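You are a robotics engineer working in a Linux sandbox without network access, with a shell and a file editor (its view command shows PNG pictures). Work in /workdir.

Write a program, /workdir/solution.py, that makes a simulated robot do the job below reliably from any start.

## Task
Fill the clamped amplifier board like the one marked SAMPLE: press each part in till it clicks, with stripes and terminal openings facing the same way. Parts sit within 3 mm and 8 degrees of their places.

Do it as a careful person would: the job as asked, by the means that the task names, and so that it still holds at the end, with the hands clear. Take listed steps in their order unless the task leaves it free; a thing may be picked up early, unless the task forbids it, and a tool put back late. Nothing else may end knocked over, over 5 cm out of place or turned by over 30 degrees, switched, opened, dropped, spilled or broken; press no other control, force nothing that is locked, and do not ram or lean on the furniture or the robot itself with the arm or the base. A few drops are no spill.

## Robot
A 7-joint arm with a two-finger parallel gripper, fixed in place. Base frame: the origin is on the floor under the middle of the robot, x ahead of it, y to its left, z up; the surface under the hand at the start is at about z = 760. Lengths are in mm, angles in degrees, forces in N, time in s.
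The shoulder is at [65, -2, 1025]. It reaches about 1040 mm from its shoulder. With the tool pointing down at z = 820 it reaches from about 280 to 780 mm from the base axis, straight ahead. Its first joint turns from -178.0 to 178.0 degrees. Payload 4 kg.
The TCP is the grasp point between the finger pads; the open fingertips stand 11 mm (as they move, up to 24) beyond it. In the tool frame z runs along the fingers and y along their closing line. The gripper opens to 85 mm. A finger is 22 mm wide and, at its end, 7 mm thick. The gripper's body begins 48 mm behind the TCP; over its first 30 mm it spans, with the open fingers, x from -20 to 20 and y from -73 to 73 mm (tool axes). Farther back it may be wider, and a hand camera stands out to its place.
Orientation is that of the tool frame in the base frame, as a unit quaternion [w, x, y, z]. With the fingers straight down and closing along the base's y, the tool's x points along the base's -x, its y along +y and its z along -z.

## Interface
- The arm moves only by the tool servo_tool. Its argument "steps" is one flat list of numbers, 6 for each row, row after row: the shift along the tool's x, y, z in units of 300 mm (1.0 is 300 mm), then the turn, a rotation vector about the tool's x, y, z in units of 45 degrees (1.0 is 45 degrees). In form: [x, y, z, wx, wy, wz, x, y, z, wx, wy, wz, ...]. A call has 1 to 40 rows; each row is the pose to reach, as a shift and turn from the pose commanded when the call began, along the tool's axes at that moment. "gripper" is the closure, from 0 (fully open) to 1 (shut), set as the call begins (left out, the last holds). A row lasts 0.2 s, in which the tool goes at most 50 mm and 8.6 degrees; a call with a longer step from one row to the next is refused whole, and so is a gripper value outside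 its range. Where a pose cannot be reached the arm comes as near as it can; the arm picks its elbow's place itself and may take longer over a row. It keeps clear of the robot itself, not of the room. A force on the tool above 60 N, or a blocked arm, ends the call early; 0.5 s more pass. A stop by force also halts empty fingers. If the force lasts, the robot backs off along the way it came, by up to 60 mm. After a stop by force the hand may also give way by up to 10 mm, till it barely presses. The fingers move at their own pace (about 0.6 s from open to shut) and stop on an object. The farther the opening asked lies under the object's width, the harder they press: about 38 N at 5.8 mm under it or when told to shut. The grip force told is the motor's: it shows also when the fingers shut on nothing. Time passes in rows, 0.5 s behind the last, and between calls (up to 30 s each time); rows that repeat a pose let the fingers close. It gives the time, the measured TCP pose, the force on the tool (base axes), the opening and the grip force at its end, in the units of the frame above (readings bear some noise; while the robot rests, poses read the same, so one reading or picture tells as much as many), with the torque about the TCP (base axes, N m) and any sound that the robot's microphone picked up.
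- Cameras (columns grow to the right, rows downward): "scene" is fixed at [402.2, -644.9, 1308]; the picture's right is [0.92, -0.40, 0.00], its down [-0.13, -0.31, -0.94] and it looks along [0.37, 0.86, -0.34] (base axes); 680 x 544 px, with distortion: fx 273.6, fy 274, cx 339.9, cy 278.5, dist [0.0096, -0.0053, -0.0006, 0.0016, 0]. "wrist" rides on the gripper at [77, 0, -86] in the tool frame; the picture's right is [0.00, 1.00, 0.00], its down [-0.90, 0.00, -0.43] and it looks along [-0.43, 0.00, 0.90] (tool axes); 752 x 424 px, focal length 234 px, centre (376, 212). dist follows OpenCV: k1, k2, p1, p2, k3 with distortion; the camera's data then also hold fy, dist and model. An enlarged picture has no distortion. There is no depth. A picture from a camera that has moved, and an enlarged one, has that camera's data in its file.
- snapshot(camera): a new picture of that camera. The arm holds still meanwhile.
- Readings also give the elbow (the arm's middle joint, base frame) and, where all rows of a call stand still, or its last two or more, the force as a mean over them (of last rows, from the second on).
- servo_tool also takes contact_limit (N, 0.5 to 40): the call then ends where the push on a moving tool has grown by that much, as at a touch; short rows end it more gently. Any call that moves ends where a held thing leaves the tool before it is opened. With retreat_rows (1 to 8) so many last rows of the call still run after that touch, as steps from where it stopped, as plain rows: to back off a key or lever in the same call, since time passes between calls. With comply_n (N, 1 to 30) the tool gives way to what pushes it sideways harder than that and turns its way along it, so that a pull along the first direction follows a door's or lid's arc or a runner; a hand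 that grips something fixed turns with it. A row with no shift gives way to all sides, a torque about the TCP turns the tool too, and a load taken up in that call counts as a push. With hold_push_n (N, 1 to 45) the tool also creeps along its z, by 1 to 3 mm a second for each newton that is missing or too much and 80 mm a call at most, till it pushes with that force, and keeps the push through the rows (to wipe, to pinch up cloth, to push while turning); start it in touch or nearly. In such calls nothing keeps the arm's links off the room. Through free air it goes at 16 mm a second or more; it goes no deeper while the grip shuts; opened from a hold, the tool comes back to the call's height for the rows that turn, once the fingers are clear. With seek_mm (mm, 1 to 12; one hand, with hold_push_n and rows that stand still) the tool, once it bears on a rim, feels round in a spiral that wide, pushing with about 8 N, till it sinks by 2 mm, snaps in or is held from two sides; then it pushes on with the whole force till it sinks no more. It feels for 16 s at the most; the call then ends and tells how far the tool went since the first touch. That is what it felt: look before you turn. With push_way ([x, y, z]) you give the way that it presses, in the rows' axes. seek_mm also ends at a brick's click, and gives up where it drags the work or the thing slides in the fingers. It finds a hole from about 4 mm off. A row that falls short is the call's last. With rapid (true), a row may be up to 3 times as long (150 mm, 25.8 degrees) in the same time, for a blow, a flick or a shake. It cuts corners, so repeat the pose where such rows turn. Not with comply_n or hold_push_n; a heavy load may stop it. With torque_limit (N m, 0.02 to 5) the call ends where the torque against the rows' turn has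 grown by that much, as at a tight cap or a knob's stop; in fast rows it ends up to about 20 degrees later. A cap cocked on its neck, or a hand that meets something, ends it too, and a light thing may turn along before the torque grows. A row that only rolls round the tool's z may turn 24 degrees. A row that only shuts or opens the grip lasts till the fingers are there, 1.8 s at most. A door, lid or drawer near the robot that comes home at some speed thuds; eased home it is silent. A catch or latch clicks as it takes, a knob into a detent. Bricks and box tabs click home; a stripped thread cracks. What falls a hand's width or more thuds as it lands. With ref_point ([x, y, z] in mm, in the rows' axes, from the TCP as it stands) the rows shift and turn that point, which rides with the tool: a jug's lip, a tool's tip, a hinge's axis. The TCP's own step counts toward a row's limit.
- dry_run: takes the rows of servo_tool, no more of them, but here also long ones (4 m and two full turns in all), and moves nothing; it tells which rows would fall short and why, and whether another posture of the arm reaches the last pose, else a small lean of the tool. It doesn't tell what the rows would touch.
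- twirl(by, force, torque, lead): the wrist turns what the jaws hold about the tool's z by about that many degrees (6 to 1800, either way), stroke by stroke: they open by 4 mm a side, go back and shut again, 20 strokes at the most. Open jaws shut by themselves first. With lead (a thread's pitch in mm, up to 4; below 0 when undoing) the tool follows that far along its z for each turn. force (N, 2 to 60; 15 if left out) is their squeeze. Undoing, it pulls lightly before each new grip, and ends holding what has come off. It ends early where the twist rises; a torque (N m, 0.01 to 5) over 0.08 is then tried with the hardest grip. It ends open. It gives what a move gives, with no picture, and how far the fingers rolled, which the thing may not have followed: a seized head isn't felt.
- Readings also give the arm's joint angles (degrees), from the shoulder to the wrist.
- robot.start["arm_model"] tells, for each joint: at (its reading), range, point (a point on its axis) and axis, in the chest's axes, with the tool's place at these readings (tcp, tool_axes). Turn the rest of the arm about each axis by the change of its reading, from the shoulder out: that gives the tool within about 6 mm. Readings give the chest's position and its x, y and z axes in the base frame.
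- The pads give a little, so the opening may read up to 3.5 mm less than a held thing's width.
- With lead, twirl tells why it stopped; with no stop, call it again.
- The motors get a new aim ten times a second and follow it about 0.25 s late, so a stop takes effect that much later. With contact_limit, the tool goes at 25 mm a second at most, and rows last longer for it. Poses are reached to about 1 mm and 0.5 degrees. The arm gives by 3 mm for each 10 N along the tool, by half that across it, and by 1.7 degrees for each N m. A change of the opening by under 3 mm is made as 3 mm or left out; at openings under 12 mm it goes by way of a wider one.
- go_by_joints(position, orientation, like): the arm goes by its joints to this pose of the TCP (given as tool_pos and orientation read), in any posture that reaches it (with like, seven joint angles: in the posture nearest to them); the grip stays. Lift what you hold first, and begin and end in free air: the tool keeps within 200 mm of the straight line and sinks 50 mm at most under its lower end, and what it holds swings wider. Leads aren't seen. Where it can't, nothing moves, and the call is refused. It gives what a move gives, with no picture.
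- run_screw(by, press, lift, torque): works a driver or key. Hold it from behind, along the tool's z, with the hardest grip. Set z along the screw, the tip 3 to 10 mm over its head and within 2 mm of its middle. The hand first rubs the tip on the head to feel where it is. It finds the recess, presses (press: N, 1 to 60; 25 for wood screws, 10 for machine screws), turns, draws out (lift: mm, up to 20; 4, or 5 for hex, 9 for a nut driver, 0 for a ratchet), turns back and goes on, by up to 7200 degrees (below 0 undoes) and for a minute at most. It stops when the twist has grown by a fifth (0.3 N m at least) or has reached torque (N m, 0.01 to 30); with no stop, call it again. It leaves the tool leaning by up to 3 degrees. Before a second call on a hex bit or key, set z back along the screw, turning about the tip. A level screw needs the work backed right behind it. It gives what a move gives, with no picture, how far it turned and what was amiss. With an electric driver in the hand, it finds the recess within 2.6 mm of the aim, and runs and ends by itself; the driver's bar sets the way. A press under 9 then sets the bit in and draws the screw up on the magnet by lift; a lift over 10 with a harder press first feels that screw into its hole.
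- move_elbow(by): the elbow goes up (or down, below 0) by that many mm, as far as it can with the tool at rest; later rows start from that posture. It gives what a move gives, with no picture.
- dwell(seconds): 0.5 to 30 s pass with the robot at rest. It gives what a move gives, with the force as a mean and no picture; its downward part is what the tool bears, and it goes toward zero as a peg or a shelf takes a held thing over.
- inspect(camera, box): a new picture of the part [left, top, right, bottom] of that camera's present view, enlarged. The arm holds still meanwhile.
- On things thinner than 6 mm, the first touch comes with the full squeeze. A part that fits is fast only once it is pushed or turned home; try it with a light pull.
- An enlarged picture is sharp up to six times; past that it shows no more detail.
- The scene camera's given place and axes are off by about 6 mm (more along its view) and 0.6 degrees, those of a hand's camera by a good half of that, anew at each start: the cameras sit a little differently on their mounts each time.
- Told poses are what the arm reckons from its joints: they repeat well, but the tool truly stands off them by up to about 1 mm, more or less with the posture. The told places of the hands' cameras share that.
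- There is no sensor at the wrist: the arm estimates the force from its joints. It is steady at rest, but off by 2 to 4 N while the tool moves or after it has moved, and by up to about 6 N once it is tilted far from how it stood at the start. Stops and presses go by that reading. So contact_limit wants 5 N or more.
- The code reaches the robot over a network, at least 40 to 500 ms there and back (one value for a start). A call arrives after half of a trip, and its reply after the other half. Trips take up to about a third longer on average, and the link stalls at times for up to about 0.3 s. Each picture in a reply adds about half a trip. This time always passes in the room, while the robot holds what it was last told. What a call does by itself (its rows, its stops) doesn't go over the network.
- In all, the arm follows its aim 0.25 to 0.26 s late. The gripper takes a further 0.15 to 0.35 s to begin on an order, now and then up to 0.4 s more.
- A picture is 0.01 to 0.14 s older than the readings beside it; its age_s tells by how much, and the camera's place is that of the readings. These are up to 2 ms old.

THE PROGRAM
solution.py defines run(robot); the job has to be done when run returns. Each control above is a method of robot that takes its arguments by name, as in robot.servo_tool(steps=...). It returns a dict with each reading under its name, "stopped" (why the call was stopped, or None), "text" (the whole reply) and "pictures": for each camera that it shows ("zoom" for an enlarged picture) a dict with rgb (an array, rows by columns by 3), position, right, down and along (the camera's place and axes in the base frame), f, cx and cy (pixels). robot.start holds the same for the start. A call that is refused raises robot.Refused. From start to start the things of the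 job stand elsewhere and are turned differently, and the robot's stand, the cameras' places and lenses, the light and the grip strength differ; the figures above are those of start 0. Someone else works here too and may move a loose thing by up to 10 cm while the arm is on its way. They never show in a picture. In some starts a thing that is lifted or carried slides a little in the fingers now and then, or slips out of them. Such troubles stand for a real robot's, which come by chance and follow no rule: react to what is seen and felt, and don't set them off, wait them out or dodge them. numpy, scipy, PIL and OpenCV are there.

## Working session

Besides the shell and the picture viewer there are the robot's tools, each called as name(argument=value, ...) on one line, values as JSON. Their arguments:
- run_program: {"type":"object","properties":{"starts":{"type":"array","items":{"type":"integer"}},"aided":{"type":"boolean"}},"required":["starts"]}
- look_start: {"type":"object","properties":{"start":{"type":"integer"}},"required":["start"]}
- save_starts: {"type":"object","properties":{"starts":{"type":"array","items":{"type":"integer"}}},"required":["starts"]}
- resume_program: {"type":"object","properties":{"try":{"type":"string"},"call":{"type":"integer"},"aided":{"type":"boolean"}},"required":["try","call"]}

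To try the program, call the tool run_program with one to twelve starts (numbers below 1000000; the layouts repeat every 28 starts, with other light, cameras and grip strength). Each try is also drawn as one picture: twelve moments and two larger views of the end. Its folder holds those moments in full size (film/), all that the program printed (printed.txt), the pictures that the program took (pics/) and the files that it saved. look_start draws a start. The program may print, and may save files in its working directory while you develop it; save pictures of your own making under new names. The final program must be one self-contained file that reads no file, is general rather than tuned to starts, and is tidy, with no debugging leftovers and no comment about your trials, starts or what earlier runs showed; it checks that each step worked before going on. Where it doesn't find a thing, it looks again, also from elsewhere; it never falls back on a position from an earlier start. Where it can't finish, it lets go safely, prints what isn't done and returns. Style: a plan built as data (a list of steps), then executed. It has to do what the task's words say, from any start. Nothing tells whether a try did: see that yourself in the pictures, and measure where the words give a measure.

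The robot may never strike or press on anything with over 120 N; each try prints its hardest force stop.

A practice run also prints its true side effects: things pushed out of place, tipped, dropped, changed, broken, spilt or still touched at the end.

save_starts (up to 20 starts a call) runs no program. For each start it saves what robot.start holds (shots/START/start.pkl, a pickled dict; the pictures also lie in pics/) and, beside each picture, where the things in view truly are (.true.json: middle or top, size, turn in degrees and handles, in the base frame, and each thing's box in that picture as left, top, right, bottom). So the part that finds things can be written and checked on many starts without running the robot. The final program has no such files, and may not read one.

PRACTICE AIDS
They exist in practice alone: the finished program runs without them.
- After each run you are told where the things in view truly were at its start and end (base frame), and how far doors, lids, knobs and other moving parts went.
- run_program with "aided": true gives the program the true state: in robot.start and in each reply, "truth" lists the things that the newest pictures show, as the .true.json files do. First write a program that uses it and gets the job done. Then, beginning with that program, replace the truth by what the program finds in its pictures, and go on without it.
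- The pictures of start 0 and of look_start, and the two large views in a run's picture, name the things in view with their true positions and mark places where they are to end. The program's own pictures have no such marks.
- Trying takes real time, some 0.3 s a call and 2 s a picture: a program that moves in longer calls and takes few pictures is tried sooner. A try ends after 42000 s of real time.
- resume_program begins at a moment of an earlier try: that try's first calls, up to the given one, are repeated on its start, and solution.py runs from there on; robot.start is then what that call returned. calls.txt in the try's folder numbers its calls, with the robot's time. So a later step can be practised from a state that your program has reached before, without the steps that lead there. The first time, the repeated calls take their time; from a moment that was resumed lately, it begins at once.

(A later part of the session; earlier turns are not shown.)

```bash
cd /workdir; cat src/p8_job.py
```

```text
# ---------------------------------------------------------------- carrying out a move

HOVER = 20.0
PUSH = 45.0
SHAFT = 10.0


def frame_size(kind):
    """How many mm round a part a close picture takes in."""
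    return 0.6 * kind.size.max() + 14


def viewing_side(part, turn):
    """From where, relative to a part, the camera best sees its pins or its front."""
    kind, erect = part.kind, abs(part.pose.R[2, 2]) > 0.7
    front = heading(part.pose.R @ ((X if kind.round else -Y) if erect else -Z))
    return about(Z, front + turn) @ [115 if kind.round and kind.pin and not erect else 80, 0, 165]


def shows_pins(part, views):
    """Whether a lying part's underside faces one of the cameras, or a standing one was seen from all round."""
    underside = -part.pose.R[:, 2]
    if abs(underside[2]) > 0.7:
        return len(views) > 2 or part.kind is not RELAY
    return any(unit(view.pose.p - part.centre) @ underside > 0.1 for view in views)


class Transfer:
    """One planned move of one part, from reaching for it to letting go."""

    def __init__(self, job, part, planner, plan):
        self.job, self.hand, self.arm, self.part, self.kind = job, job.hand, job.arm, part, part.kind
        self.planner, (self.move, self.grip, self.target) = planner, plan
        self.hold = self.clicks = None
        self.steps = [self.reach, self.take, *[self.loosen] * job.bench.may_hold(part), self.bring,
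                      getattr(self, self.move.name), self.release]

    @property
    def tool(self):
        """The tool's pose that puts the part on its target."""
        return self.target @ self.hold.inv()

    def shun(self, reason):
        self.job.shunned.append(self.grip.tool)
        return Trouble(f"the {self.kind.name} {reason}")

    def reach(self):
        """Goes over the part and makes sure that it still lies there."""
        part, kind = self.part, self.kind
        self.arm.raise_elbow()
        self.hand.travel(self.grip.tool.shifted(30 * self.grip.up), gripper=closure(self.grip.opening))
        view = self.hand.picture(part.centre, frame_size(kind))
        spin = 0.01 if kind.round and abs(part.pose.R[2, 2]) > 0.9 else 3
        pose = refine(kind.fine, part.pose, [view], (1.5, 1.5, 0.05, 0.01, 0.01, spin), pivot=kind.middle)[0]
        shift = pose @ kind.middle - part.centre
        if judge(kind, [pose], [view])[1][0] < 0.2 or np.linalg.norm(shift) > 2.5:
            raise self.shun("is no longer where it was")
        self.grip.tool = self.grip.tool.shifted(shift)
        self.part = self.job.replace(part, Part(kind, part.pose.shifted(shift), origin=part.origin))

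    def take(self):
        if self.arm.lower(self.grip.tool, limit=7, up=self.grip.up) > 2 and self.arm.touched:
            raise self.shun("has something in the fingers' way")
        self.arm.run([self.arm.aim], gripper=1.0)
        if not min(self.kind.size) - 3.5 < self.arm.opening < self.grip.width + 2.5:
            raise self.shun("is not between the fingers")
        hold = self.arm.pose.inv() @ self.part.pose
        R = self.kind.squared(hold.R, Y)
        self.hold = Pose(hold @ self.kind.middle * [1, 0, 1] - R @ self.kind.middle, R)
        self.grip.width = self.arm.opening
        self.hand.load, self.hand.obstacles = self.hold @ self.kind.cloud, self.planner.reliefs[6]

    def loosen(self):
        """Draws the pins out of the foam, which is light and would come along with a part that is wedged in it."""
        start, foot = self.arm.aim, np.r_[self.part.centre[:2], self.hand.bench.foam.p[2]]
        levers = self.planner.levers(self.part, start, self.grip.width, 24)
        for way in levers if self.part.upright else [[], *levers]:
            self.arm.run(way)
            before, top = self.hand.picture(foot, 40), self.arm.aim
            self.arm.rise(8)
            if not foam_came_along(before, self.hand.picture(foot + 7 * Z, 40), foot):
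                break
            self.arm.run([top.shifted(height * Z) for height in (6, 4, 2)] + way[::-2] + [start])
        else:
            self.hold = self.hand.load = None
            raise self.shun("is stuck in the foam")
        self.arm.move(start.shifted(18 * Z))
        if self.move.name != "insert":
            self.job.see_foam()
            self.planner = self.job.planner(self.part, self.planner.seat)
            self.choose_target()

    def choose_target(self):
        for _ in self.planner.moods():
            self.target = self.planner.target(self.kind, self.move, self.grip.width, self.hold)
            if self.target:
                return
        raise Trouble(f"the {self.kind.name} sits badly in the fingers")

    def check_hold(self):
        """Sees how the part sits in the fingers; returns whether it has slid."""
        if abs(self.arm.opening - self.grip.width) > 3.5:
            raise Trouble(f"the {self.kind.name} has slipped in the fingers")
        if self.move.name == "lay":
            return False
        view = self.hand.picture(self.arm.pose @ self.hold @ self.kind.middle, frame_size(self.kind))
        before, self.hold = self.hold, fit_in_hand(self.kind, self.hold, view)
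        return angle(before.R[:, 2], self.hold.R[:, 2]) > 5 or np.linalg.norm(before.p - self.hold.p) > 3

    def bring(self):
        """Carries the part over its target. One that has slid is not held well enough to be inserted."""
        self.arm.rise(10)
        for _ in range(3):
            self.hand.travel(self.tool.shifted(HOVER * Z))
            slid = self.check_hold()
            if slid and self.move.name == "insert":
                break
            if not self.planner.fits(self.kind, self.move, self.grip.width, self.hold, self.target):
                self.choose_target()
            elif not slid:
                return
        raise Trouble(f"the {self.kind.name} does not sit still in the fingers")

    def lay(self):
        self.arm.lower(self.tool, past=4, limit=5)

    def trials(self, gap):
        """Tool poses round the planned one, likeliest first, in which the pins may find the slot."""
        step = 0.8 if self.kind in FUSES else 1.5
        if self.part.blind:
            alongs, turns, doubt, count = (0,), np.arange(-90, 90, 11.25), 25, 64
        else:
            alongs, turns, doubt, count = (0, step, -step), range(-36, 37, 12), 12 if self.kind.round else 1, 24
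        options = sorted(product(alongs, (0, 0.9, -0.9, 1.8, -1.8, 2.7, -2.7), turns),
                         key=lambda option: np.linalg.norm([option[0] / 0.8, option[1], wrap(option[2], 90) / doubt]))
        for along, across, turn in options[:count if self.kind.round else 15]:
            for flip in (0, 180) if self.part.blind else (0,):
                goal = self.target @ Pose([along, across, 0], about(Z, turn + flip)) @ self.hold.inv()
                if self.planner.has_room(goal.shifted((gap + 1) * Z), self.grip.width, 1) and self.planner.reachable(goal):
                    yield goal
                    break

    def stand(self):
        """Lets the pins into the slot: they are in if they go all the way, or well deeper than beside it."""
        if not self.kind.pin:
            return self.lay()
        gap = release_gap(self.kind, self.target, self.tool, self.grip.width)
        goals, touches, deep = list(self.trials(gap)), [], max(1.2, gap + 0.3)
        while goals:
            goal = goals.pop(0)
            self.arm.move(goal.shifted(8.5 * Z))
            left = self.arm.lower(goal, past=1 - gap, limit=5)
            if left < deep:
                return
            if left > PIN + 2:
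                break
            self.arm.rise(4)
            deep = max(deep, min(left - 2, 3.2))
            goals[:0] = [earlier for height, earlier in touches if height < deep]
            touches = [touch for touch in [*touches, (left, goal)] if touch[0] >= deep]
        raise Trouble(f"the pins of the {self.kind.name} do not find the slot")

    def insert(self):
        """Feels for the holes and presses the part in, till it clicks or slides in the fingers."""
        self.clicks = self.arm.clicks
        entry, play = (PIN, 2.5) if self.kind.pin else (SHAFT, 5)
        for turn in (0, 9, -9, 18, -18) if self.kind.round else (0, 0):
            goal = self.target @ Pose(R=about(Z, turn)) @ self.hold.inv()
            self.arm.move(goal.shifted(HOVER * Z))
            touch = self.arm.lower(goal, past=3)
            if touch > entry + 3 and self.arm.lower(goal, past=3) > entry + 3.5:
                raise Trouble(f"something is in the way of the {self.kind.name}")
            if self.arm.clicks <= self.clicks:
                self.arm.seek(PUSH)
            *aside, height = self.arm.pose.p - goal.p
            if self.arm.clicks > self.clicks or (height < 0.55 * entry and np.hypot(*aside) < play):
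                self.arm.run([self.arm.aim.shifted(-0.7 * Z)])
                return
            if height < touch - 1.5:
                break
            self.arm.rise(12)
        raise Trouble(f"the {self.kind.name} does not find its holes")

    def release(self):
        self.arm.open_to(max(self.arm.opening + 8, 12.5))
        self.hold = self.hand.load = None
        self.arm.rise(np.clip(self.hand.table + TRAVEL - self.arm.aim.p[2], 25, 120))

    def give_up(self):
        """Lets go. A part that is still held is first put back, or stood in a slot if it was taken upright."""
        if self.hold and self.arm.opening > 1.5:
            self.move, self.target = self.planner.parking(self.part, self.grip.width, self.hold)
            self.arm.rise(10)
            self.hand.travel(self.tool.shifted(HOVER * Z))
            try:
                getattr(self, self.move.name)()
            except Trouble:
                self.lay()
            self.part = self.job.replace(self.part, Part(self.kind, self.target))
        self.release()


# ---------------------------------------------------------------- the job


class Job:
    """What is known of the bench and the parts, and the steps that fill the board."""

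    def __init__(self, robot):
        self.hand = Hand(robot)
        self.arm = self.hand.arm
        self.seats, self.fitted, self.parts, self.slots, self.shunned, self.setbacks = {}, {}, [], [], [], []
        self.model = self.clutter = self.transfer = None
        self.silent = set()

    @property
    def bench(self):
        return self.hand.bench

    @property
    def known(self):
        return [*self.parts, *self.fitted.values()]

    def relief(self, without=None):
        relief = Relief(self.bench.board, np.maximum(self.bench.relief.heights, self.clutter.heights))
        relief.add_block(Box(self.model, [-120, -95, 0], [120, 75, 36]))
        for block in self.bench.pots:
            relief.add_block(block)
        for part in self.known:
            if part is not without:
                relief.add_part(part)
        return relief

    def planner(self, part, seat=None):
        return Planner(self.arm.kinematics, self.bench, self.relief(part), self.slots, self.shunned, seat)

    def replace(self, old, new):
        self.parts = [part for part in [*self.parts, new] if part and part is not old]
        self.hand.obstacles = self.relief().grown(7)
        return new

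    def measure_bench(self):
        self.model = self.hand.learn_bench()

    def read_sample(self):
        views = self.hand.look_over(self.model)
        self.model = locate_sample(views, self.model)
        readings = {place: read_place(views, self.model, place)[0] for place in PLACES}
        if np.median([match for _, match, _, _ in readings.values()]) < 0.35:
            raise Trouble("the sample cannot be made out")
        self.seats = {place: (kind, seat) for place, (_, _, kind, seat) in readings.items()}

    def missing(self):
        """The kinds of the parts that are neither fitted nor known to lie anywhere."""
        kinds = [kind for place, (kind, _) in self.seats.items() if place not in self.fitted]
        for part in self.parts:
            kinds.remove(part.kind)
        return kinds

    def note_clutter(self, views, before, leads=()):
        self.clutter = clutter_relief(self.bench, views, [*self.parts, *leads], before)
        self.replace(None, None)

    def still_there(self, part, views):
        kind, near = part.kind, nearest(views, part.centre)
        pose = refine(kind.fine, part.pose, near, (1, 1, 0.5, 0.01, 0.01, 2), pivot=kind.middle)[0]
        return len(near) < 2 or judge(kind, [pose], near)[1][0] > LIKELY

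    def search(self, wide):
        """Surveys the table, forgets the parts that have gone and finds those that are still wanted."""
        views = self.hand.survey(wide)
        self.parts = [part for part in self.parts if self.still_there(part, views)]
        corners = ((-160, self.bench.edge), (620, 250)) if wide else ((-50, self.bench.edge), (540, 190))
        leads = self.bench.find(self.missing(), views, *corners, self.known)
        clutter = self.clutter
        self.note_clutter(views, clutter, [lead for lead in leads if lead.score > SURE])
        for lead in leads:
            if lead.kind in self.missing() and not any(map(lead.overlaps, self.known)):
                with suppress(Trouble):
                    part = lead if lead.score > SURE else self.study(lead)
                    if part and part.score > 0.52 and not any(map(part.overlaps, self.known)):
                        self.parts.append(part)
        self.note_clutter(views, clutter)
        for view in sorted(views, key=lambda view: -np.linalg.norm(view.pose.p - self.bench.foam.p)):
            self.note_slots(view)

    def find_parts(self):
        self.search(wide=False)
        if self.missing():
            self.search(wide=True)

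    def study(self, part):
        """The part as close pictures show it, or None if it is not there."""
        kind, bench = part.kind, self.bench
        views, best = [], part
        for turn in (40, -40, 180, 90):
            if len(views) < 2 or not (best.upright or shows_pins(best, views)):
                eye = viewing_side(best, turn if len(views) < 2 else 0)
            else:
                eye = viewing_side(part, turn)
            views.append(self.hand.look(part.centre, part.centre + eye, frame_size(kind)))
            if len(views) > 1:
                options = [bench.polish(kind, [part.pose], views, bool(part.origin))]
                if not part.origin or options[0].score < SURE:
                    options.append(bench.climb(kind, *bench.guesses(kind, part.centre, views)[1:], views))
                best = max(options, key=lambda option: option.score)
                if (part.origin == "stand" and best.upright or shows_pins(best, views)) and (best.score > SURE or len(views) > 2):
                    break
        if best.score < 0.42:
            return None
        align(views, best)
        best = bench.polish(kind, [best.pose], views, bool(part.origin))
        if kind is CHOKE and best.upright:
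            R = part.pose.R if part.origin == "stand" else bench.foam.R @ about(Z, 90)
            best.put(Pose(best.pose.p, rot(shortest_turn(R[:, 2], best.pose.R[:, 2])) @ R))
        return Part(kind, best.pose, best.score, part.origin if best.upright == part.upright else None)

    def see_foam(self):
        """Where the foam now lies, with the parts on it, and its open slots."""
        before = self.bench
        view = self.hand.look_at_foam()
        shift = self.bench.foam @ before.foam.inv()
        self.slots = [(shift @ middle, length) for middle, length in self.slots]
        self.note_slots(view)
        for part in self.parts:
            if before.on_foam(part.centre):
                part.put(shift @ part.pose)

    def note_slots(self, view):
        fresh = find_slots(view, self.bench.foam)
        self.slots = fresh + [(middle, length) for middle, length in self.slots
                              if not view.shows(middle + circle(length / 2 + 5, 8), 4).all()
                              and all(np.linalg.norm(middle - other) > 12 for other, _ in fresh)]

    def setbacks_of(self, part):
        return sum(np.linalg.norm(part.centre - spot) < 12 for spot in self.setbacks)

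    def awkwardness(self, part):
        """Parts on the board and the foam come first, as they are in the way; then those with room round them.

        Wedged parts come last, since freeing them may tip the foam and let its neighbours slip under it.
        """
        setbacks = self.setbacks_of(part)
        if self.bench.may_hold(part):
            return setbacks + 5 + part.blind
        if part.origin or self.bench.on_board(part.centre):
            return setbacks - 3
        if self.bench.on_foam(part.centre):
            return setbacks - 2 + (not part.upright)
        around = part.centre + np.vstack([circle(part.kind.width / 2 + gap, 24) for gap in (6, 12, 20)])
        return setbacks + (self.relief(part).at(around) > self.bench.table + 2).mean() + (part.kind in FUSES)

    def order(self):
        """The places that are still empty, in the order in which their parts are best taken."""
        empty, places = [place for place in self.seats if place not in self.fitted], []
        for part in sorted(self.parts, key=self.awkwardness):
            places.append(next(place for place in empty if self.seats[place][0] is part.kind and place not in places))
        return places + [place for place in empty if place not in places]

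    def locate(self, kind):
        """The handiest part of that kind, freshly seen; if it has gone, the table is searched again."""
        for search in (False, True):
            if search:
                self.find_parts()
            part = min((part for part in self.parts if part.kind is kind), key=self.awkwardness, default=None)
            if part and part.origin != "stand":
                self.see_foam()
            if part and self.setbacks_of(part) and not self.bench.on_foam(part.centre):
                self.note_clutter(self.hand.look_round(part.centre), self.clutter)
            if part and self.replace(part, seen := self.study(part)):
                return seen
        raise Trouble(f"no {kind.name} is to be found")

    def fill(self, place):
        """Brings a part to its place, by way of the foam if it first has to be turned upright."""
        kind, seat = self.seats[place]
        for _ in range(8):
            part = self.locate(kind)
            self.setbacks.append(part.centre)
            planner = self.planner(part, seat)
            plan = planner.plan(part)
            if not plan:
                self.drag(part, planner)
                continue
            self.transfer = transfer = Transfer(self, part, planner, plan)
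            for step in transfer.steps:
                step()
            self.transfer = None
            self.setbacks.pop()
            moved = Part(kind, transfer.target, origin=transfer.move.name)
            if transfer.move.name == "insert":
                self.fitted[place] = moved
                self.replace(transfer.part, None)
                return self.secure(place, transfer.clicks)
            self.replace(transfer.part, moved)
        raise Trouble(f"the {kind.name} does not come upright")

    def drag(self, part, planner):
        """Slides a part out of a tight spot, once it is plain that waiting for its neighbours to go does not help."""
        if self.setbacks_of(part) < 3 or (part.upright and part.kind.pin):
            raise Trouble(f"there is no room to take the {part.kind.name}")
        tool, shift, moved = planner.dragging(part)
        self.hand.travel(tool.shifted(HOVER * Z), gripper=1.0)
        self.arm.lower(tool, past=3)
        start = self.arm.aim.shifted(-2 * Z)
        self.arm.run([start] + blend(start, start.shifted(shift), step=2))
        self.arm.rise(60)
        self.replace(part, moved)

    def secure(self, place, clicks):
        """Makes sure of a part that has gone in without a click: presses it, and if it stays silent, looks at it."""
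        if self.arm.clicks <= clicks:
            self.silent.add(place)
            self.press(place)
        if place in self.silent:
            self.check_board()
            if place not in self.fitted:
                self.find_parts()
                raise Trouble(f"the {self.seats[place][0].name} is not in its holes")

    def press(self, place):
        """Pushes a part home from above with the shut fingers, unless it stands too high to be in its holes."""
        part, clicks = self.fitted[place], self.arm.clicks
        tool = self.planner(part).pressing(part)
        self.hand.travel(tool.shifted(HOVER * Z), gripper=1.0)
        height = self.arm.lower(tool, past=4)
        if self.arm.clicks <= clicks and self.arm.touched and height < (part.kind.pin or SHAFT) - 0.3:
            self.arm.push()
        if self.arm.clicks > clicks:
            self.silent.discard(place)
        self.arm.rise(60)

    def press_home(self):
        """While a click is missing, presses the parts once more, beginning with those that stayed silent."""
        for place in sorted(self.fitted, key=lambda place: place not in self.silent):
            if self.arm.clicks < len(self.fitted):
                self.press(place)

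    def check_board(self):
        """Compares the board with the sample; places that clearly differ count as empty again."""
        views = self.hand.look_over(self.bench.board)
        for place in list(self.fitted):
            wanted_kind, wanted_seat = self.seats[place]
            options = read_place(views, self.bench.board, place)
            if not any(kind is wanted_kind and angle_between(seat, wanted_seat) < 90
                       and match > 0.15 and evidence >= options[0][0] - 0.2 * abs(options[0][0])
                       for evidence, match, kind, seat in options):
                del self.fitted[place]
                self.silent.discard(place)

    def recover(self):
        """Frees the hand after a step has gone wrong, and finds out what has become of the part in work."""
        transfer, self.transfer = self.transfer, None
        setbacks = (Trouble, self.hand.robot.Refused)
        for _ in range(2):
            with suppress(*setbacks):
                if transfer:
                    transfer.give_up()
            with suppress(*setbacks):
                self.hand.get_clear()
            if self.hand.load is None:
                break
        self.hand.load = None
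        with suppress(*setbacks):
            if transfer and not self.replace(transfer.part, self.study(transfer.part)):
                self.find_parts()


def execute(job, plan):
    """Works through a list of (name, action) steps, giving each a second try; returns whether all were done."""
    done = True
    for name, action in plan:
        for _ in range(2):
            try:
                action()
                break
            except (Trouble, job.hand.robot.Refused) as trouble:
                print(f"{name}: {trouble}")
                job.recover()
        else:
            done = False
    return done


def run(robot):
    job = Job(robot)
    preparation = [("measure the bench", job.measure_bench), ("read the sample", job.read_sample),
                   ("find the parts", job.find_parts)]
    if all(execute(job, [step]) for step in preparation):
        for _ in range(4):
            plan = [(f"fit {place.name}", partial(job.fill, place)) for place in job.order()]
            if plan:
                execute(job, plan + [("check the board", job.check_board)])
        execute(job, [("press all parts home", job.press_home)])
    job.recover()
    empty = [place.name for place in PLACES if place not in job.fitted]
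    if empty:
        print("not done, still empty: " + ", ".join(empty))
    if job.arm.clicks < len(job.fitted):
        print(f"not done: {len(job.fitted) - job.arm.clicks} of the fitted parts did not click")
    elif not empty:
        print("all parts have clicked in")
```

```bash
cd /workdir; cat src/p7_plan.py
```

```text
# ---------------------------------------------------------------- planning moves

CLEARANCES = [(4.0, 6), (3.0, 3), (2.0, 2), (1.5, 1), (1.5, 0)]  # play of each jaw, berth round other things
SKIM, HEADROOM = 0.8, 5.0  # least gap under the fingers, and under the rest of the hand
TURNING = (45, 50, 55, 60, 64)


class Move:
    """One way to shift a part: 'insert', 'stand' or 'lay' it, so that its direction `up` points up.

    The fingers lean by one of `leans` when they take it and may reach `overhang` mm below its new underside.
    `targets` asks a planner for the poses in which it may end; grips of less merit than `least` are not used.
    A part that has to be levered out has a `seam`, along which the jaws best close.
    """

    def __init__(self, name, up, leans, overhang, targets, least=-np.inf, seam=None):
        self.name, self.up, self.leans, self.overhang = name, up, leans, overhang
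        self.targets, self.least, self.seam = targets, least, seam


class Grip:
    """A way to take a part: the tool's pose, the opening before, the width held, and how good that is."""

    def __init__(self, tool, opening, width, merit):
        self.tool, self.opening, self.width, self.merit = tool, opening, width, merit
        side = tool.R[:, 1]
        self.up = unit(Z - side * side[2])


def release_gap(kind, target, tool, width):
    """How far above its target a part has to be let go for the fingers to stay off the ground."""
    lowest = tool.p[2] + undersides(tool.R, width)[0][:, 2].min()
    return max((target @ kind.body)[:, 2].min() + SKIM - lowest, 0)


def closing_ways(part, move):
    """Nearly level directions for the jaws, each with a penalty."""
    R, level = part.pose.R, circle(1, 24)[:12]
    if not part.kind.round:
        own = list(R.T)
    elif abs(R[2, 2]) < 0.9:
        own = [R[:, 2], unit(np.cross(R[:, 2], Z))]
    else:
        own = list(level @ R.T)
    if move.seam is not None:
        return [(way, 0.6 * (1 - abs(way @ move.seam))) for way in own if abs(way[2]) < 0.35]
    ways = [(way, 0.25 * abs(way @ R[:, 2]) + 0.4 * abs(way @ R[:, 0]) * (move.name == "insert" and part.kind.pin > 0))
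            for way in own if abs(way[2]) < 0.35 and abs(way @ R @ move.up) < 0.1]
    if move.name == "lay" and (R @ move.up)[2] > 0.7:
        askew = [(way, np.degrees(np.arccos(min(np.abs(np.dot(own, way)).max(), 1)))) for way in level]
        ways += [(way, 0.3 + 0.005 * off) for way, off in askew if off > 6]
    return ways


def grips(part, move, relief, play, least_bite, handicap):
    """The best grip for each direction of the jaws and each lean. A can's stripe best faces the camera."""
    points, up = part.pose @ part.kind.points, part.pose.R @ move.up
    underside, found = (part.pose @ part.kind.body @ up).min(), []
    slides, lifts = np.arange(-22, 22.1, 2 if move.name == "lay" else 0.5), np.array([0, 1, 2, 3, 4, 6, 9, 13, 18])
    for way, penalty in closing_ways(part, move):
        along = points @ way
        width = np.ptp(along)
        opening = max(width + 2 * play, 12.5)
        middle = part.centre + way * (along.min() + width / 2 - part.centre @ way)
        faces = [face[::len(face) // 90 + 1]
                 for face in (points[along < along.min() + 0.2], points[along > along.max() - 0.2])]
        for side, lean in product((way, -way), move.leans):
            down = unit(side * side[2] - Z)
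            R = np.column_stack([np.cross(side, down), side, down]) @ about(Y, lean)
            if R[:, 2] @ up > -0.42:
                continue
            tip = tip_reach(width)
            spots = middle - tip * R[:, 2] + slides[:, None] * unit(np.cross(side, Z))
            fingers, palm = (np.vstack(pair) for pair in zip(undersides(R, opening), undersides(R, width)))
            rise = np.max([(relief.at(spots[:, None] + hand) + gap - spots[:, 2:] - hand[:, 2]).max(1)
                           for hand, gap in ((fingers, SKIM), (palm, HEADROOM))], 0)
            spots = (spots[:, None] + np.add.outer(rise, lifts)[..., None] * -down).reshape(-1, 3)
            bites = [np.minimum(tip - (face @ R[:, 2] - spots @ R[:, 2:]), FINGER - np.abs(face @ R[:, 0] - spots @ R[:, :1]))
                     for face in faces]
            share = np.min([ramp(bite, 0, 3).mean(1) * (bite.max(1) > least_bite) for bite in bites], 0)
            overhang = underside - spots @ up - min((rows[:, :3] @ (up @ R)).min() for rows in hand_surfaces(round(width)))
            intrusion = tip + spots @ R[:, 2] - (points @ R[:, 2]).min()
            merit = np.sqrt(share) - 0.04 * np.maximum(overhang + SKIM, 0) - 0.003 * np.abs(slides).repeat(len(lifts))
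            merit[(share < 0.08) | (overhang > move.overhang) | (intrusion > PAD + 1)] = -np.inf
            best = merit.argmax()
            if merit[best] > -np.inf:
                slant = abs(lean) + angle(R[:, 2], -up)
                averted = move.name == "insert" and part.kind.style == "can" and R[:, 0] @ part.pose.R[:, 0] < -0.1
                merit = merit[best] - penalty - handicap - 0.003 * slant - 0.25 * averted
                found.append(Grip(Pose(spots[best], R), opening, width, merit))
    return found


class Planner:
    """Chooses how a part is taken and where it is put next, on the way to its seat.

    Where nothing else will do it turns bold: it then allows twisted postures, more lean and a thinner bite.
    """

    def __init__(self, kinematics, bench, relief, slots, shunned, seat):
        self.kinematics, self.bench, self.slots, self.shunned, self.seat = kinematics, bench, slots, shunned, seat
        self.reliefs = {berth: relief.grown(berth) for _, berth in CLEARANCES}
        self.verdicts, self.bold = {}, False

    def moods(self):
        for self.bold in (False, True):
            self.verdicts = {}
            yield

    def reachable(self, tool):
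        if self.bold:
            return self.kinematics.margin(tool, tool.shifted(25 * Z), twisting=True) > 2
        return self.kinematics.margin(tool, tool.at_height(max(self.bench.table + TRAVEL, tool.p[2] + 30))) > 4

    def free_round(self, points, radius, berth):
        """Whether the foam is bare on a circle round each point."""
        return self.reliefs[berth].at(points[..., None, :] + circle(radius, 24)).max(-1) < points[..., 2] + 1

    @cached_property
    def free_spots(self):
        """Some points on the foam, well apart; best are those with room round them and no slot near."""
        foam, chosen = self.bench.foam, []
        spots = foam @ np.array([[x, y, 0] for x in range(-84, 85, 12) for y in range(-60, 49, 4)])
        room = sum(self.free_round(spots, radius, 6) for radius in range(0, 50, 10))
        gap = np.min([np.linalg.norm(spots - middle, axis=1) for middle, _ in self.slots] or [22], 0).clip(0, 22)
        for spot in spots[np.argsort(0.04 * np.linalg.norm(spots - foam.p, axis=1) - 10 * room - gap)]:
            if len(chosen) < 8 and all(np.linalg.norm(spot - other) > 30 for other in chosen):
                chosen.append(spot)
        return chosen

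    def standing(self, kind, leave=None, roomy=False):
        """Poses in which the part can stand on the foam, with its pins in a slot other than the one it is to leave."""
        foam = self.bench.foam
        if not kind.pin:
            return [Pose(spot, about(Z, yaw)) for spot in self.free_spots[:4] for yaw in range(0, 360, 30)]
        slots = [(length - kind.spacing - kind.pin_width, middle) for middle, length in self.slots
                 if (leave is None or np.linalg.norm((middle - leave)[:2]) > 10)
                 and (not roomy or all(self.free_round(middle, radius, 2) for radius in (14, 21, 28)))]
        slots.sort(key=lambda slot: 0.01 * np.linalg.norm(slot[1] - foam.p) - min(slot[0], 4))
        return [Pose(middle, foam.R @ about(Z, turn)) for play, middle in slots for turn in (0, 180)
                if play > (0.5 if kind in FUSES else 1)]

    def lying(self, part, up):
        """Poses in which the part lies on the foam with that direction up, best with its pins away from the robot."""
        kind, R = part.kind, rot(shortest_turn(up, Z))
        for spot, turn in product(self.free_spots, (25, -25, 50, -50, 0, 80, -80, 110, -110, 150, -150)):
            turned = about(Z, heading(spot) + turn - heading(-R[:, 2])) @ R
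            yield Pose(self.bench.drop(kind, turned[None], spot[None])[0], turned)

    def moves(self, part):
        """What can be done with the part as it is, best first."""
        kind, bench = part.kind, self.bench
        up = bench.settled(kind, part.pose).R[2]
        stand = partial(Planner.standing, kind=kind, leave=part.centre if part.upright else None, roomy=part.blind)
        if part.upright:
            seam, overhang = (bench.foam.R[:, 1], -0.5) if bench.may_hold(part) else (None, -3)
            if part.blind:
                return [Move("stand", Z, (0,), overhang, stand, seam=seam)]
            turns = (0,) if kind.keyed else range(0, 360, 180 if kind.pin else 30)
            seats = [bench.board @ self.seat @ Pose(R=about(Z, turn)) for turn in turns]
            leans = (0, 15, -15, 28, -28) if self.bold else (0,) if kind.pin else (0, 15, -15)
            return [Move("insert", Z, leans, overhang, lambda _: seats, 0.1 if self.bold else 0.3, seam),
                    Move("stand", Z, (0, 15, -15, 30, 45), overhang if kind.pin else -0.5, stand, seam=seam)]
        fetch = Move("lay", up, (0, 15, -15, 30, -30, 45, 60), -0.3, partial(Planner.lying, part=part, up=up))
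        if up[2] < -0.9:
            return [Move("lay", side, (-45, -35, -28, 45, 55), 0.5, partial(Planner.lying, part=part, up=side), -0.1)
                    for side in (circle(1, 8) if kind.round else (Y, -Y))] + [fetch]
        turn = Move("stand", Z, TURNING, 1.7 if kind.pin else 0.3, stand, -0.3 if part.origin else 0.2)
        return [turn, fetch] if (part.pose.R @ up)[2] > 0.99 else [fetch]

    def has_room(self, tool, opening, berth):
        fingers, palm = (points + tool.p for points in undersides(tool.R, opening))
        relief = self.reliefs[berth]
        return (fingers[:, 2] - relief.at(fingers)).min() > 0 and (palm[:, 2] - relief.at(palm)).min() > HEADROOM - 1

    def fits(self, kind, move, width, hold, target):
        """Whether the hand and the part have room at the target, and the arm gets there."""
        tool, body, on_board = target @ hold.inv(), target @ kind.body, move.name == "insert"
        gap = release_gap(kind, target, tool, width)
        return (gap <= max(move.overhang + 1.5, 0.6) and self.has_room(tool.shifted(gap * Z), width + 8, 2 if on_board else 3)
                and (body[:, 2] - self.reliefs[0 if on_board else 3].at(body)).min() > -1 and self.reachable(tool))

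    def levers(self, part, tool, width, least):
        """Ways of tilting the hand over a finger's outer edge, so that it holds the foam down as the pins come out."""
        level, ways = self.bench.foam.p[2], []
        for side in unit(np.outer((1, -1), tool.R[:, 1] * [1, 1, 0])):
            pivot, way = np.r_[(part.centre + side * (width / 2 + 3))[:2], level], []
            for tilt in range(2, 46, 2):
                tilted = Pose(pivot, about(np.cross(Z, side), tilt)) @ Pose(-pivot) @ tool
                tilted = tilted.at_height(level + 0.1 - undersides(tilted.R, width)[0][:, 2].min())
                if not self.has_room(tilted, width, 1) or self.kinematics.margin(tilted, tilted.shifted(10 * Z)) < 4:
                    break
                way.append(tilted.shifted(-min(0.4 * tilt, 4) * Z))
            ways.append((len(way) + 0.02 * (self.bench.foam.p - pivot) @ side, way))
        return [way for _, way in sorted(ways, key=lambda pair: -pair[0]) if 2 * len(way) >= least]

    def leads_on(self, kind, pose, origin):
        """Whether a part that is laid down like that can be stood up, or one that is stood like that be inserted."""
        if origin == "insert" or (abs(pose.R[2, 2]) > 0.5 if origin == "lay" else not kind.pin):
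            return True
        key = pose.p.tobytes() + pose.R.tobytes()
        if key not in self.verdicts:
            part = Part(kind, pose, origin=origin)
            self.verdicts[key] = self.attempt(part, self.moves(part)[0], CLEARANCES[:1 if origin == "lay" else 3])
        return self.verdicts[key]

    def target(self, kind, move, width, hold):
        """Where a part that is held like that can go."""
        for target in move.targets(self):
            if self.leads_on(kind, target, move.name) and self.fits(kind, move, width, hold, target):
                return target
        return None

    def usable(self, grip):
        """Whether the arm gets to a grip, and no grip like it has failed before."""
        return self.reachable(grip.tool) and not any(
            angle_between(grip.tool, tool) < 12 and np.linalg.norm(grip.tool.p - tool.p) < 12 for tool in self.shunned)

    def attempt(self, part, move, clearances):
        found = [grip for rank, (play, berth) in enumerate(clearances)
                 for grip in grips(part, move, self.reliefs[berth], play, 1.2 if self.bold else 1.8, 0.1 * rank)
                 if grip.merit > move.least]
        found.sort(key=lambda grip: -grip.merit)
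        for tilt in (0,) if move.seam is None else (42, 32):
            for grip in islice(filter(self.usable, found), 60):
                if not tilt or self.levers(part, grip.tool, grip.width, tilt):
                    target = self.target(part.kind, move, grip.width, grip.tool.inv() @ part.pose)
                    if target:
                        return move, grip, target
        return None

    def first_move(self, part, clearances):
        return next(filter(None, (self.attempt(part, move, clearances) for move in self.moves(part))), None)

    def plan(self, part):
        """The next move for the part, with its grip and its target; None if there is no room to take it."""
        if not part.upright and not self.standing(part.kind):
            raise Trouble(f"there is no slot for the {part.kind.name}")
        return next(filter(None, (self.first_move(part, CLEARANCES) for _ in self.moods())), None)

    def fingertips_on(self, spot, axes):
        """Those poses of the shut fingers with their tips on a spot, for which there is room."""
        for R in axes:
            tips = undersides(R, 0)[0]
            tool = Pose(spot - tips[tips[:, 2] < tips[:, 2].min() + 0.3].mean(0), R)
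            if self.has_room(tool.shifted(-3 * Z), 0, 2) and self.reachable(tool):
                yield tool

    def dragging(self, part):
        """A pose of the shut fingers on a lying part, and the shift that gets the part to where it can be taken."""
        kind, points = part.kind, part.pose @ part.kind.cloud
        axes = [tool_axes(yaw, lean) for lean, yaw in product((0, 20, 35, 50), range(0, 360, 20))]
        tools = list(self.fingertips_on(np.r_[part.centre[:2], points[:, 2].max()], axes))
        for length, way in product((12, 22, 34, 48), circle(1, 16)):
            path = np.outer(np.arange(4, length + 3, 2), way)
            moved = Part(kind, self.bench.settled(kind, part.pose.shifted(length * way)))
            if (self.reliefs[0].at(points + path[:, None]) > points[:, 2] + 1.5).any() \
                    or (self.bench.board.inv() @ moved.centre)[1] < self.bench.edge + 15:
                continue
            tool = next((tool for tool in tools if self.reachable(tool.shifted(path[-1]))
                         and all(self.has_room(tool.shifted(shift - 3 * Z), 0, 2) for shift in path[::3])), None)
            if tool and self.first_move(moved, CLEARANCES[1:3]):
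                return tool, length * way, moved
        raise Trouble(f"there is no room to take the {kind.name} or to drag it out")

    def parking(self, part, width, hold):
        """The move and the target for getting rid of a held part."""
        stand = Move("stand", Z, (), 1.0, partial(Planner.standing, kind=part.kind))
        target = part.upright and part.kind.pin and self.target(part.kind, stand, width, hold)
        return (stand, target) if target else (Move("lay", Z, (), 0, None), part.pose)

    def pressing(self, part):
        """A pose of the shut fingers on top of a standing part."""
        axes = [tool_axes(heading(part.pose.R[:, 0]) + yaw) for yaw in (0, 180, 90, -90, 45, -45, 135, -135)]
        for tool in self.fingertips_on(part.pose @ (part.kind.height * Z), axes):
            return tool
        raise Trouble(f"there is no room to press the {part.kind.name}")
```

```bash
cd /workdir; cat src/p5_bench.py src/p5b_setup.py
```

```text
# ---------------------------------------------------------------- the bench and the parts on it

BOARD_LEVEL, FOAM_LEVEL, PLATE_LEVEL = 21.6, 14.0, 5.0
BOARD_SIZE, FOAM_SIZE = (210.0, 140.0), (236.0, 173.0)
SURE, LIKELY = 0.62, 0.3


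class Relief:
    """Heights of things on a 1 mm grid that lies along the board's axes."""

    CORNER, SIZE = np.array([-480, -400]), np.array([1240, 860])

    def __init__(self, frame, heights):
        self.frame, self.heights = frame, np.full(self.SIZE[::-1], heights, np.float32)

    def copy(self):
        return Relief(self.frame, self.heights)

    def cells(self, points):
        flat = (points[..., :2] - self.frame.p[:2]) @ self.frame.R[:2, :2] - self.CORNER
        return np.clip(np.round(flat).astype(int), 0, self.SIZE - 1)

    def at(self, points):
        cells = self.cells(points)
        return self.heights[cells[..., 1], cells[..., 0]]

    def add_block(self, block):
        cover = np.zeros(self.heights.shape, np.uint8)
        cv2.fillConvexPoly(cover, cv2.convexHull(self.cells(block.corners()).astype(np.int32)), 1)
        np.maximum(self.heights, block.top(), out=self.heights, where=cover > 0)

    def add_points(self, points):
        for shift in rectangle(0.8, 0.8):
            cells = self.cells(points + shift)
            np.maximum.at(self.heights, (cells[:, 1], cells[:, 0]), points[:, 2])

    def add_part(self, part):
        self.add_points(part.pose @ part.kind.points)

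    def grown(self, radius):
        """With all things wider by that many mm, or narrower."""
        return Relief(self.frame, (cv2.dilate if radius > 0 else cv2.erode)(self.heights, disc(abs(radius))))


class Part:
    """A part as last seen; `origin` tells who put it there: None, or the name of the move."""

    def __init__(self, kind, pose, score=1.0, origin=None):
        self.kind, self.score, self.origin = kind, score, origin
        self.put(pose)

    def put(self, pose):
        self.pose, self.centre, self.box = pose, pose @ self.kind.middle, Box(pose, self.kind.low, self.kind.high)
        self.upright = pose.R[2, 2] > 0.9

    @property
    def blind(self):
        """Whether nothing tells which way its pins stand."""
        return self.kind is CHOKE and self.upright and self.origin != "stand"

    def overlaps(self, other):
        return min(self.box.distance(other.centre), other.box.distance(self.centre)) < 1.5


class Bench:
    """What is known of the furniture round the board."""

    def __init__(self, board, foam, edge):
        self.board, self.table = board, board.p[2] - BOARD_LEVEL
        self.base = board.at_height(self.table)
        self.foam = foam.at_height(self.table + FOAM_LEVEL)
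        self.edge = edge
        half = np.array(FOAM_SIZE) / 2
        self.blocks = [Box(self.base, [-700, edge, -30], [900, 600, 0], "table"),
                       Box(self.foam, [*-half, -FOAM_LEVEL], [*half, 0], "foam"),
                       Box(self.base, [-118, -95, 0], [118, 73, PLATE_LEVEL], "dark"),
                       Box(self.base, [-113, -50, 0], [113, 50, BOARD_LEVEL - 0.3], "dark"),
                       Box(self.base, [-100, -65, 0], [100, 65, BOARD_LEVEL - 0.3], "dark"),
                       Box(board, [-105, -70, -1.6], [105, 70, 0], "red")]
        self.relief = Relief(board, self.table)
        for block in self.blocks[1:]:
            self.relief.add_block(block)
        self.support = self.relief.grown(-2)
        self.pots = [Box(board @ Pose([x, y, 0]), [-r, -r, 0], [r, r, top], "metal")
                     for x, y in ((56, -40), (88, -40)) for r, top in ((7, 9), (3, 20.5))]

    def on_foam(self, point, rim=0):
        return (np.abs((self.foam.inv() @ point)[:2]) < np.divide(FOAM_SIZE, 2) + rim).all()

    def on_board(self, point):
        return (np.abs((self.board.inv() @ point)[:2]) < np.divide(BOARD_SIZE, 2)).all()

    def may_hold(self, part):
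        """Whether the part's pins may be wedged in the foam."""
        pinned = part.kind.pin > 0 and part.pose.R[2, 2] > 0.6 and not part.origin
        return bool(pinned) and any(self.on_foam(tip, 3) for tip in part.pose @ part.kind.tips)

    def drop(self, kind, R, centres):
        """Origins of a part that is let down onto the furniture with these axes over these points."""
        hull = (kind.cloud - kind.middle) @ np.swapaxes(R, 1, 2) + centres[:, None]
        ground = self.support.at(hull)
        gaps, sunk = ground - hull[..., 2], (R[:, 2, 2] > 0.9) & (ground.max(1) > self.table + 10)
        gaps[:, kind.cloud[:, 2] < 0] -= 99 * sunk[:, None]
        return centres + gaps.max(1)[:, None] * Z - R @ kind.middle

    def spots(self, kind, views, low, high):
        """Places between two corners of the board's frame where the part's main paint shows, best first."""
        points = self.base @ (np.stack(np.meshgrid(*map(np.arange, low, high, (2, 2))), -1) @ np.eye(2, 3))
        points[..., 2] = self.support.at(points) + kind.depth * 0.65
        votes = count = 0
        for view in views:
            shown = view.shows(points)
            votes += shown * sample(view.patches(kind.paint, 0.25 * kind.depth), view.project(points))
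            count += shown
        votes = votes / (count + 0.5)
        votes -= 0.8 * blur(votes, 0.3 * kind.width) * (kind is HEAT_SINK)
        peaks = (votes == ndimage.maximum_filter(votes, int(kind.depth / 2) | 3)) & (votes > 0.08)
        return points[peaks][np.argsort(-votes[peaks])][:30]

    def guesses(self, kind, spot, views):
        """Scores, axes and origins of the likeliest ways in which the part may rest near a spot."""
        rests = kind.rests()
        if self.support.at(spot + circle(kind.width / 2, 8)).max() < self.table + 10 and kind.pin:
            rests = rests[rests[:, 2, 2] < 0.9]
        R = (about(Z, np.arange(0, 360, 20))[:, None] @ rests).reshape(-1, 3, 3)
        shifts = np.vstack([circle(0.2 * kind.width, 4), np.zeros(3)])
        R, centres = R.repeat(len(shifts), 0), np.tile(spot + shifts, (len(R), 1))
        p = self.drop(kind, R, centres)
        scores = rate(kind.rough, R, p, views)[0]
        chosen = []
        for index in np.argsort(-scores)[:150]:
            if all(np.trace(R[index].T @ R[other]) < 2.2 for other in chosen) and len(chosen) < 6:
                chosen.append(index)
        return scores[chosen], R[chosen], p[chosen]

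    def climb(self, kind, R, p, views, count=60):
        """Improves several poses at once by random steps; returns the best part."""
        rng = np.random.default_rng(0)
        for size in (1.0, 0.8, 0.6, 0.45, 0.3, 0.2):
            noise = rng.normal(size=(len(R), count, 6)) * size
            noise[:, :count // 2, 2:4] = noise[:, 0] = 0
            leaning = rot((noise[..., 2:5] * [16, 16, 12]).reshape(-1, 3))
            rolled = about(Z, noise[..., 5].ravel() * 25 * kind.round)
            axes = leaning @ R.repeat(count, 0) @ rolled
            centres = (p + R @ kind.middle).repeat(count, 0) + noise[..., :2].reshape(-1, 2) @ np.eye(2, 3) * 3
            origins = self.drop(kind, axes, centres)
            scores = rate(kind.rough, axes, origins, views, size < 0.5)[0].reshape(len(R), count)
            best = scores.argmax(1) + count * np.arange(len(R))
            best = best[np.argsort(-scores.max(1))][:6 if size > 0.7 else 3]
            R, p = axes[best], origins[best]
        return self.polish(kind, [Pose(*pair) for pair in zip(p, R)], views)

    def settled(self, kind, pose):
        """The nearest pose in which the part rests flat."""
        R = kind.squared(pose.R, Z)
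        return Pose(self.drop(kind, R[None], (pose @ kind.middle)[None])[0], R)

    def polish(self, kind, poses, views, loose=False):
        """Fits the poses and their look-alikes to the edges; returns the best as a part.

        On level ground a part rests flat, unless it stands and is not known to be loose.
        """
        def crooked(pose):
            flat = self.settled(kind, pose)
            askew = angle_between(pose, flat) + abs(pose.p[2] - flat.p[2])
            level = np.ptp(self.relief.at(pose @ kind.hull)) < 1 and askew < 12 and (loose or pose.R[2, 2] < 0.9)
            return ramp(askew, 0.5, 2) * (0.4 if level else 0.06)

        def best(options, doubt):
            R, p = np.array([pose.R for pose in options]), np.array([pose.p for pose in options])
            evidence, match = rate(kind.fine, R, p, views, True)
            afloat = np.abs(self.drop(kind, R, p + R @ kind.middle) - p)[:, 2] - 0.6 * kind.pin * (R[:, 2, 2] > 0.9)
            doubt = doubt + 0.3 * ramp(afloat, 2, 5) + 0.04 * (R[:, 2, 2] < -0.7)
            index = (evidence - doubt * np.abs(evidence)).argmax()
            return options[index], match[index] - doubt[index]

        def fitted(starts):
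            options = list(starts)
            for pose in starts:
                flat = self.settled(kind, pose)
                slack = (3, 3, 0.1, 15 if kind.round and abs(flat.R[2, 2]) < 0.5 else 0.01, 0.01, 15)
                options += [refine(kind.fine, pose, views, pivot=kind.middle)[0],
                            refine(kind.fine, flat, views, slack, about(Z, heading(flat.R[:, 2])), kind.middle)[0]]
            return best(options, np.array([crooked(pose) for pose in options]))
        pose, _ = fitted(poses)
        twin, _ = best([pose @ twin for twin in kind.twins], 0.0)
        pose, score = fitted([twin])
        return Part(kind, pose, score - 0.25 * oversize(kind, pose, views))

    def find(self, wanted, views, low, high, known=()):
        """All that looks like one of the wanted kinds between two corners of the board's frame, best first."""
        found = []
        for kind in (kind for kind in KINDS if kind in wanted):
            leads, mine, count = [], [], wanted.count(kind)
            for spot in self.spots(kind, views, low, high):
                near = nearest(views, spot)
                if len(near) > 1 and all(part.box.distance(spot) > 1 for part in [*known, *found] if part.score > SURE):
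                    leads.append((near, *self.guesses(kind, spot, near)))
            leads.sort(key=lambda lead: -lead[1][0])
            for near, scores, R, p in leads:
                sure = [part for part in mine if part.score > SURE]
                if len(sure) >= count and scores[0] < 0.85 * leads[count - 1][1][0]:
                    break
                if not any(map(Part(kind, Pose(p[0], R[0])).overlaps, sure)):
                    part = self.climb(kind, R, p, near)
                    if not any(part.overlaps(other) and other.score > part.score for other in mine):
                        mine = [other for other in mine if not part.overlaps(other)] + [part]
            found += mine
        return sorted((part for part in found if part.score > LIKELY), key=lambda part: -part.score)


def nearest(views, spot):
    """The pictures that show a spot largest."""
    return sorted((view for view in views if view.shows(spot, 15)), key=lambda view: -view.scale(spot))[:5]


# ---------------------------------------------------------------- finding the furniture

TABLE_GUESS = 760.0


def outline(width, depth):
    shape = Shape(4.0)
    shape.mark(rectangle(width, depth), Z)
    return shape.finish()


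def white_balance(view):
    """Gains that make the bright, pale table neutral."""
    colours = blur(view.raw.astype(np.float32), 2).reshape(-1, 3)
    pale = colours[(colours.min(1) > 0.8 * colours.max(1)) & (colours.max(1) < 245)]
    table = np.median(pale[pale[:, 1] >= np.percentile(pale[:, 1], 70)], 0)
    return table[1] / table


def slabs(view, colour, z, size):
    """Poses of the level slabs of about that size whose colour shows in the picture, x along their length."""
    grid = Pose([-1100, -1100, z]) @ (2.0 * np.indices((1100, 1100)).T @ np.eye(2, 3))
    ahead = (grid - view.pose.p) @ view.pose.R[:, 2] > 10
    mask = colour(sample(blur(view.rgb, 0.7), view.project(grid))) & ahead
    mask = morph(morph(mask, cv2.MORPH_CLOSE, 6), cv2.MORPH_OPEN, 3)
    found = []
    for contour in cv2.findContours(mask.astype(np.uint8), cv2.RETR_EXTERNAL, cv2.CHAIN_APPROX_NONE)[0]:
        middle, sides, turn = cv2.minAreaRect(contour)
        if np.abs(2 * np.sort(sides)[::-1] / size - 1).max() < 0.2 and cv2.contourArea(contour) > 0.5 * np.prod(sides):
            found.append(Pose([*(2 * np.array(middle) - 1100), z], about(Z, turn + 90 * (sides[0] < sides[1]))))
    return found


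def facing_along(pose, way):
    """The slab's pose, turned half round if its x points against that way."""
    return pose if pose.R[:, 0] @ way > 0 else pose @ Pose(R=about(Z, 180))


def match_holes(view, board, darkness):
    """Pixels of the board's holes in a picture, and the holes' numbers."""
    scale, red = view.scale(board.p), view.rgb[..., 0]
    around = cv2.morphologyEx(red, cv2.MORPH_CLOSE, np.ones((int(5 * scale) | 1,) * 2))
    _, _, stats, centres = cv2.connectedComponentsWithStats((red < darkness * around).astype(np.uint8))
    area = stats[:, 4] / scale ** 2
    pixels = centres[(area > 3) & (area < 30) & (stats[:, 4] > 0.4 * stats[:, 2] * stats[:, 3])
                     & view.inside(centres, 4 * scale)] + 0.5
    spots = board.inv() @ view.ground(pixels, board.p[2])
    pairs = np.zeros(0, int)
    for turn, stretch in product(np.arange(-5, 6), (0.97, 1, 1.03)):
        shifts = (HOLES - stretch * (spots @ about(Z, turn))[:, None]).reshape(-1, 3)
        near = np.flatnonzero(np.abs(shifts).max(1) < 30)
        if len(near):
            group = max(cKDTree(shifts[near]).query_ball_point(shifts[near], 1.5), key=len)
            pairs = max(pairs, near[group], key=len)
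    spot, hole = np.divmod(pairs, len(HOLES))
    return pixels[spot], hole


def calibrate(views, board):
    """How the camera really sits on its mount, and the board's pose, from pictures of the board's holes."""
    matches = [max(((view, *match_holes(view, board, darkness)) for darkness in (0.5, 0.6, 0.7)), key=lambda match: len(match[2]))
               for view in views]
    matches = [match for match in matches if len(match[2]) >= 12]
    if len(matches) < 4:
        raise Trouble("the board's holes are not to be seen")

    def poses(x):
        return Pose().nudged(x[:6]), board.nudged(np.r_[x[6:9], 0, 0, x[9]])

    def misfit(x):
        correction, placed = poses(x)
        terms = [x[:6] / [4, 4, 4, 0.5, 0.5, 0.5]]
        for (view, pixels, holes), slip in zip(matches, x[10:].reshape(-1, 6)):
            seen = view.project(placed @ HOLES[holes], view.tool.nudged(slip) @ MOUNT @ correction)
            terms += [(seen - pixels).ravel() / view.scale(placed.p) / 0.15, slip / [0.3, 0.3, 0.3, 0.05, 0.05, 0.05]]
        return np.concatenate(terms)
    return poses(least_squares(misfit, np.zeros(10 + 6 * len(matches)), loss="soft_l1").x)


def table_edge(board, views):
    """Where the table ends in front, as y in the board's frame."""
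    ys = np.arange(-115, -260, -1.0)
    points = board @ np.stack(np.broadcast_arrays(np.arange(150, 400, 5.0), ys[:, None], -BOARD_LEVEL), -1)
    light = np.max([sample(view.rgb[..., 1], view.project(points)) * view.shows(points) for view in views], 0)
    light = np.median(light, axis=1)
    return ys[np.argmax(np.r_[light[:-1] < 0.6 * np.percentile(light[:25], 70), True])]


def find_slots(view, foam):
    """The open slots in the foam, as their middles and lengths."""
    step = 0.25
    xs, ys = (np.arange(6 - size / 2, size / 2 - 6, step) for size in FOAM_SIZE)
    points = foam @ np.stack(np.broadcast_arrays(xs, ys[:, None], 0), -1)
    top = sample(view.rgb, view.project(points))
    red, clear = top[..., 0], view.shows(points, 4)
    around = cv2.morphologyEx(red, cv2.MORPH_CLOSE, np.ones((29, 1)))
    _, _, stats, centres = cv2.connectedComponentsWithStats(((red < 0.68 * around) & clear).astype(np.uint8))
    slots = []
    for (left, upper, length, width, area), centre in zip(stats[1:], centres[1:]):
        window = np.s_[max(upper - 10, 0):upper + width + 10, max(left - 10, 0):left + length + 10]
        rim = np.ones(red[window].shape, bool)
        rim[5:-5, 5:-5] = False
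        if 7 < length * step < 32 and 2 < area / length * step < 4.2 and width * step < 5 \
                and (pink(top[window]) & clear[window])[rim].mean() > 0.93:
            slots.append((foam @ [xs[0] + centre[0] * step, ys[0] + centre[1] * step, 0], length * step))
    return slots


def foam_came_along(before, after, point):
    """Whether the foam's slots and mottling round a point kept their place in the picture while the hand rose."""
    points = point + (0.7 * np.indices((140, 140)).reshape(2, -1).T - 49) @ np.eye(2, 3)
    then, now = before.project(points), after.project(points)

    def detail(view, uv):
        green = np.log(view.rgb[..., 1] + 12)
        foam = morph(pink(blur(view.rgb, 2)), cv2.MORPH_CLOSE, 2.5 * view.zoom) & ~view.backdrop("hand")
        foam = morph(foam, cv2.MORPH_ERODE, 8).astype(np.float32)
        wide = blur(green * foam, 2 * view.zoom) / (blur(foam, 2 * view.zoom) + 1e-3)
        return sample((blur(green, 0.5 * view.zoom) - wide).clip(-0.1, 0.1) * foam, uv)
    first = unit(detail(before, then))
    return first @ unit(detail(after, then)) > max(first @ unit(detail(after, now)), 0.2)


def locate_sample(views, rough):
    """The sample's pose, from where its relays and film capacitors show and from its outline."""
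    marks = [(place.at, kind) for place in PLACES for kind in place.kinds if kind in (RELAY, FILM)]
    turns = np.add.outer((0, 180), np.arange(-8, 9, 2)).ravel()
    shifts = (np.indices((41, 41)).reshape(2, -1).T * 2.0 - 40) @ np.eye(2, 3)
    votes = 0
    for view, (at, kind) in product(views, marks):
        points = rough @ (shifts[:, None] + about(Z, turns) @ (at.p + kind.height * Z))
        votes = votes + sample(view.patches(kind.paint, 4), view.project(points))
    shift, turn = np.unravel_index(votes.argmax(), votes.shape)
    pose, rim = rough @ Pose(shifts[shift], about(Z, turns[turn])), outline(*BOARD_SIZE)
    options = [refine(rim, pose.shifted(aside), views, (5, 5, 0.01, 0.01, 0.01, 3), reaches=(5, 3, 1.5, 1))[0]
               for aside in (0, *circle(6, 8))]
    return max(options, key=lambda option: sum(judge(kind, [option @ at], views)[0][0] for at, kind in marks))


def read_place(views, frame, place):
    """Evidence, match, kind and seat for each way in which a place of a board may be filled, likeliest first."""
    options = []
    for kind, turn in product(place.kinds, (0, 180) if place.kinds[0].keyed else (0,)):
        seat = place.at @ Pose(R=about(Z, turn))
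        pose = refine(kind.fine, frame @ seat, views, (1.5, 1.5, 1, 0.01, 0.01, 0.01))[0]
        evidence, match = judge(kind, [pose], views)
        options.append((evidence[0], match[0], kind, seat))
    return sorted(options, key=lambda option: -option[0])


def clutter_relief(bench, views, parts, before):
    """All space behind and beside the foam that neither these pictures nor earlier ones show to be empty.

    The things that lie about near the work are low; the tall ones stand farther back.
    """
    step, ceiling = 3, 150
    xs, ys = np.arange(-330, 700, step), np.arange(bench.edge + 8, 400, step)
    grid = bench.base @ np.stack(np.broadcast_arrays(xs, ys[:, None], 0.0), -1)
    beyond = bench.foam.inv() @ grid - [*np.divide(FOAM_SIZE, 2), 0]
    solid = (beyond[..., :2].max(-1) > 6) & ((ys[:, None] > 80) | (xs > 150))
    for part in parts:
        solid &= part.box.distance(grid * [1, 1, 0] + part.centre * Z) > 5
    heights = np.zeros(solid.shape, np.float32)
    masks = [view.bare & ~view.backdrop("hand") for view in views]
    for z in range(2, ceiling, 5):
        points, votes = grid[solid] + z * Z, 0
        for view, mask in zip(views, masks):
            uv = view.project(points)
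            u, v = np.clip(uv, 0, view.size - 1).astype(int).T
            votes += view.inside(uv) & mask[v, u]
        solid[solid] = votes < (2 if z < 40 else 1)
        heights[solid] = z + 4
    heights = cv2.morphologyEx(heights, cv2.MORPH_OPEN, np.ones((2, 2)))
    heights[heights > ceiling - 5] = 260
    back = ys[:, None] + 110 * (np.abs(xs - 385) > 255)
    heights = np.minimum(heights, np.interp(back, (200, 290, 320), (60, 100, 260)))
    relief = Relief(bench.board, bench.table)
    relief.add_points(grid.reshape(-1, 3) + heights.reshape(-1, 1) * Z)
    relief.heights = cv2.morphologyEx(relief.heights, cv2.MORPH_CLOSE, np.ones((step, step)))
    return Relief(bench.board, np.minimum(relief.heights, before.heights)) if before else relief
```

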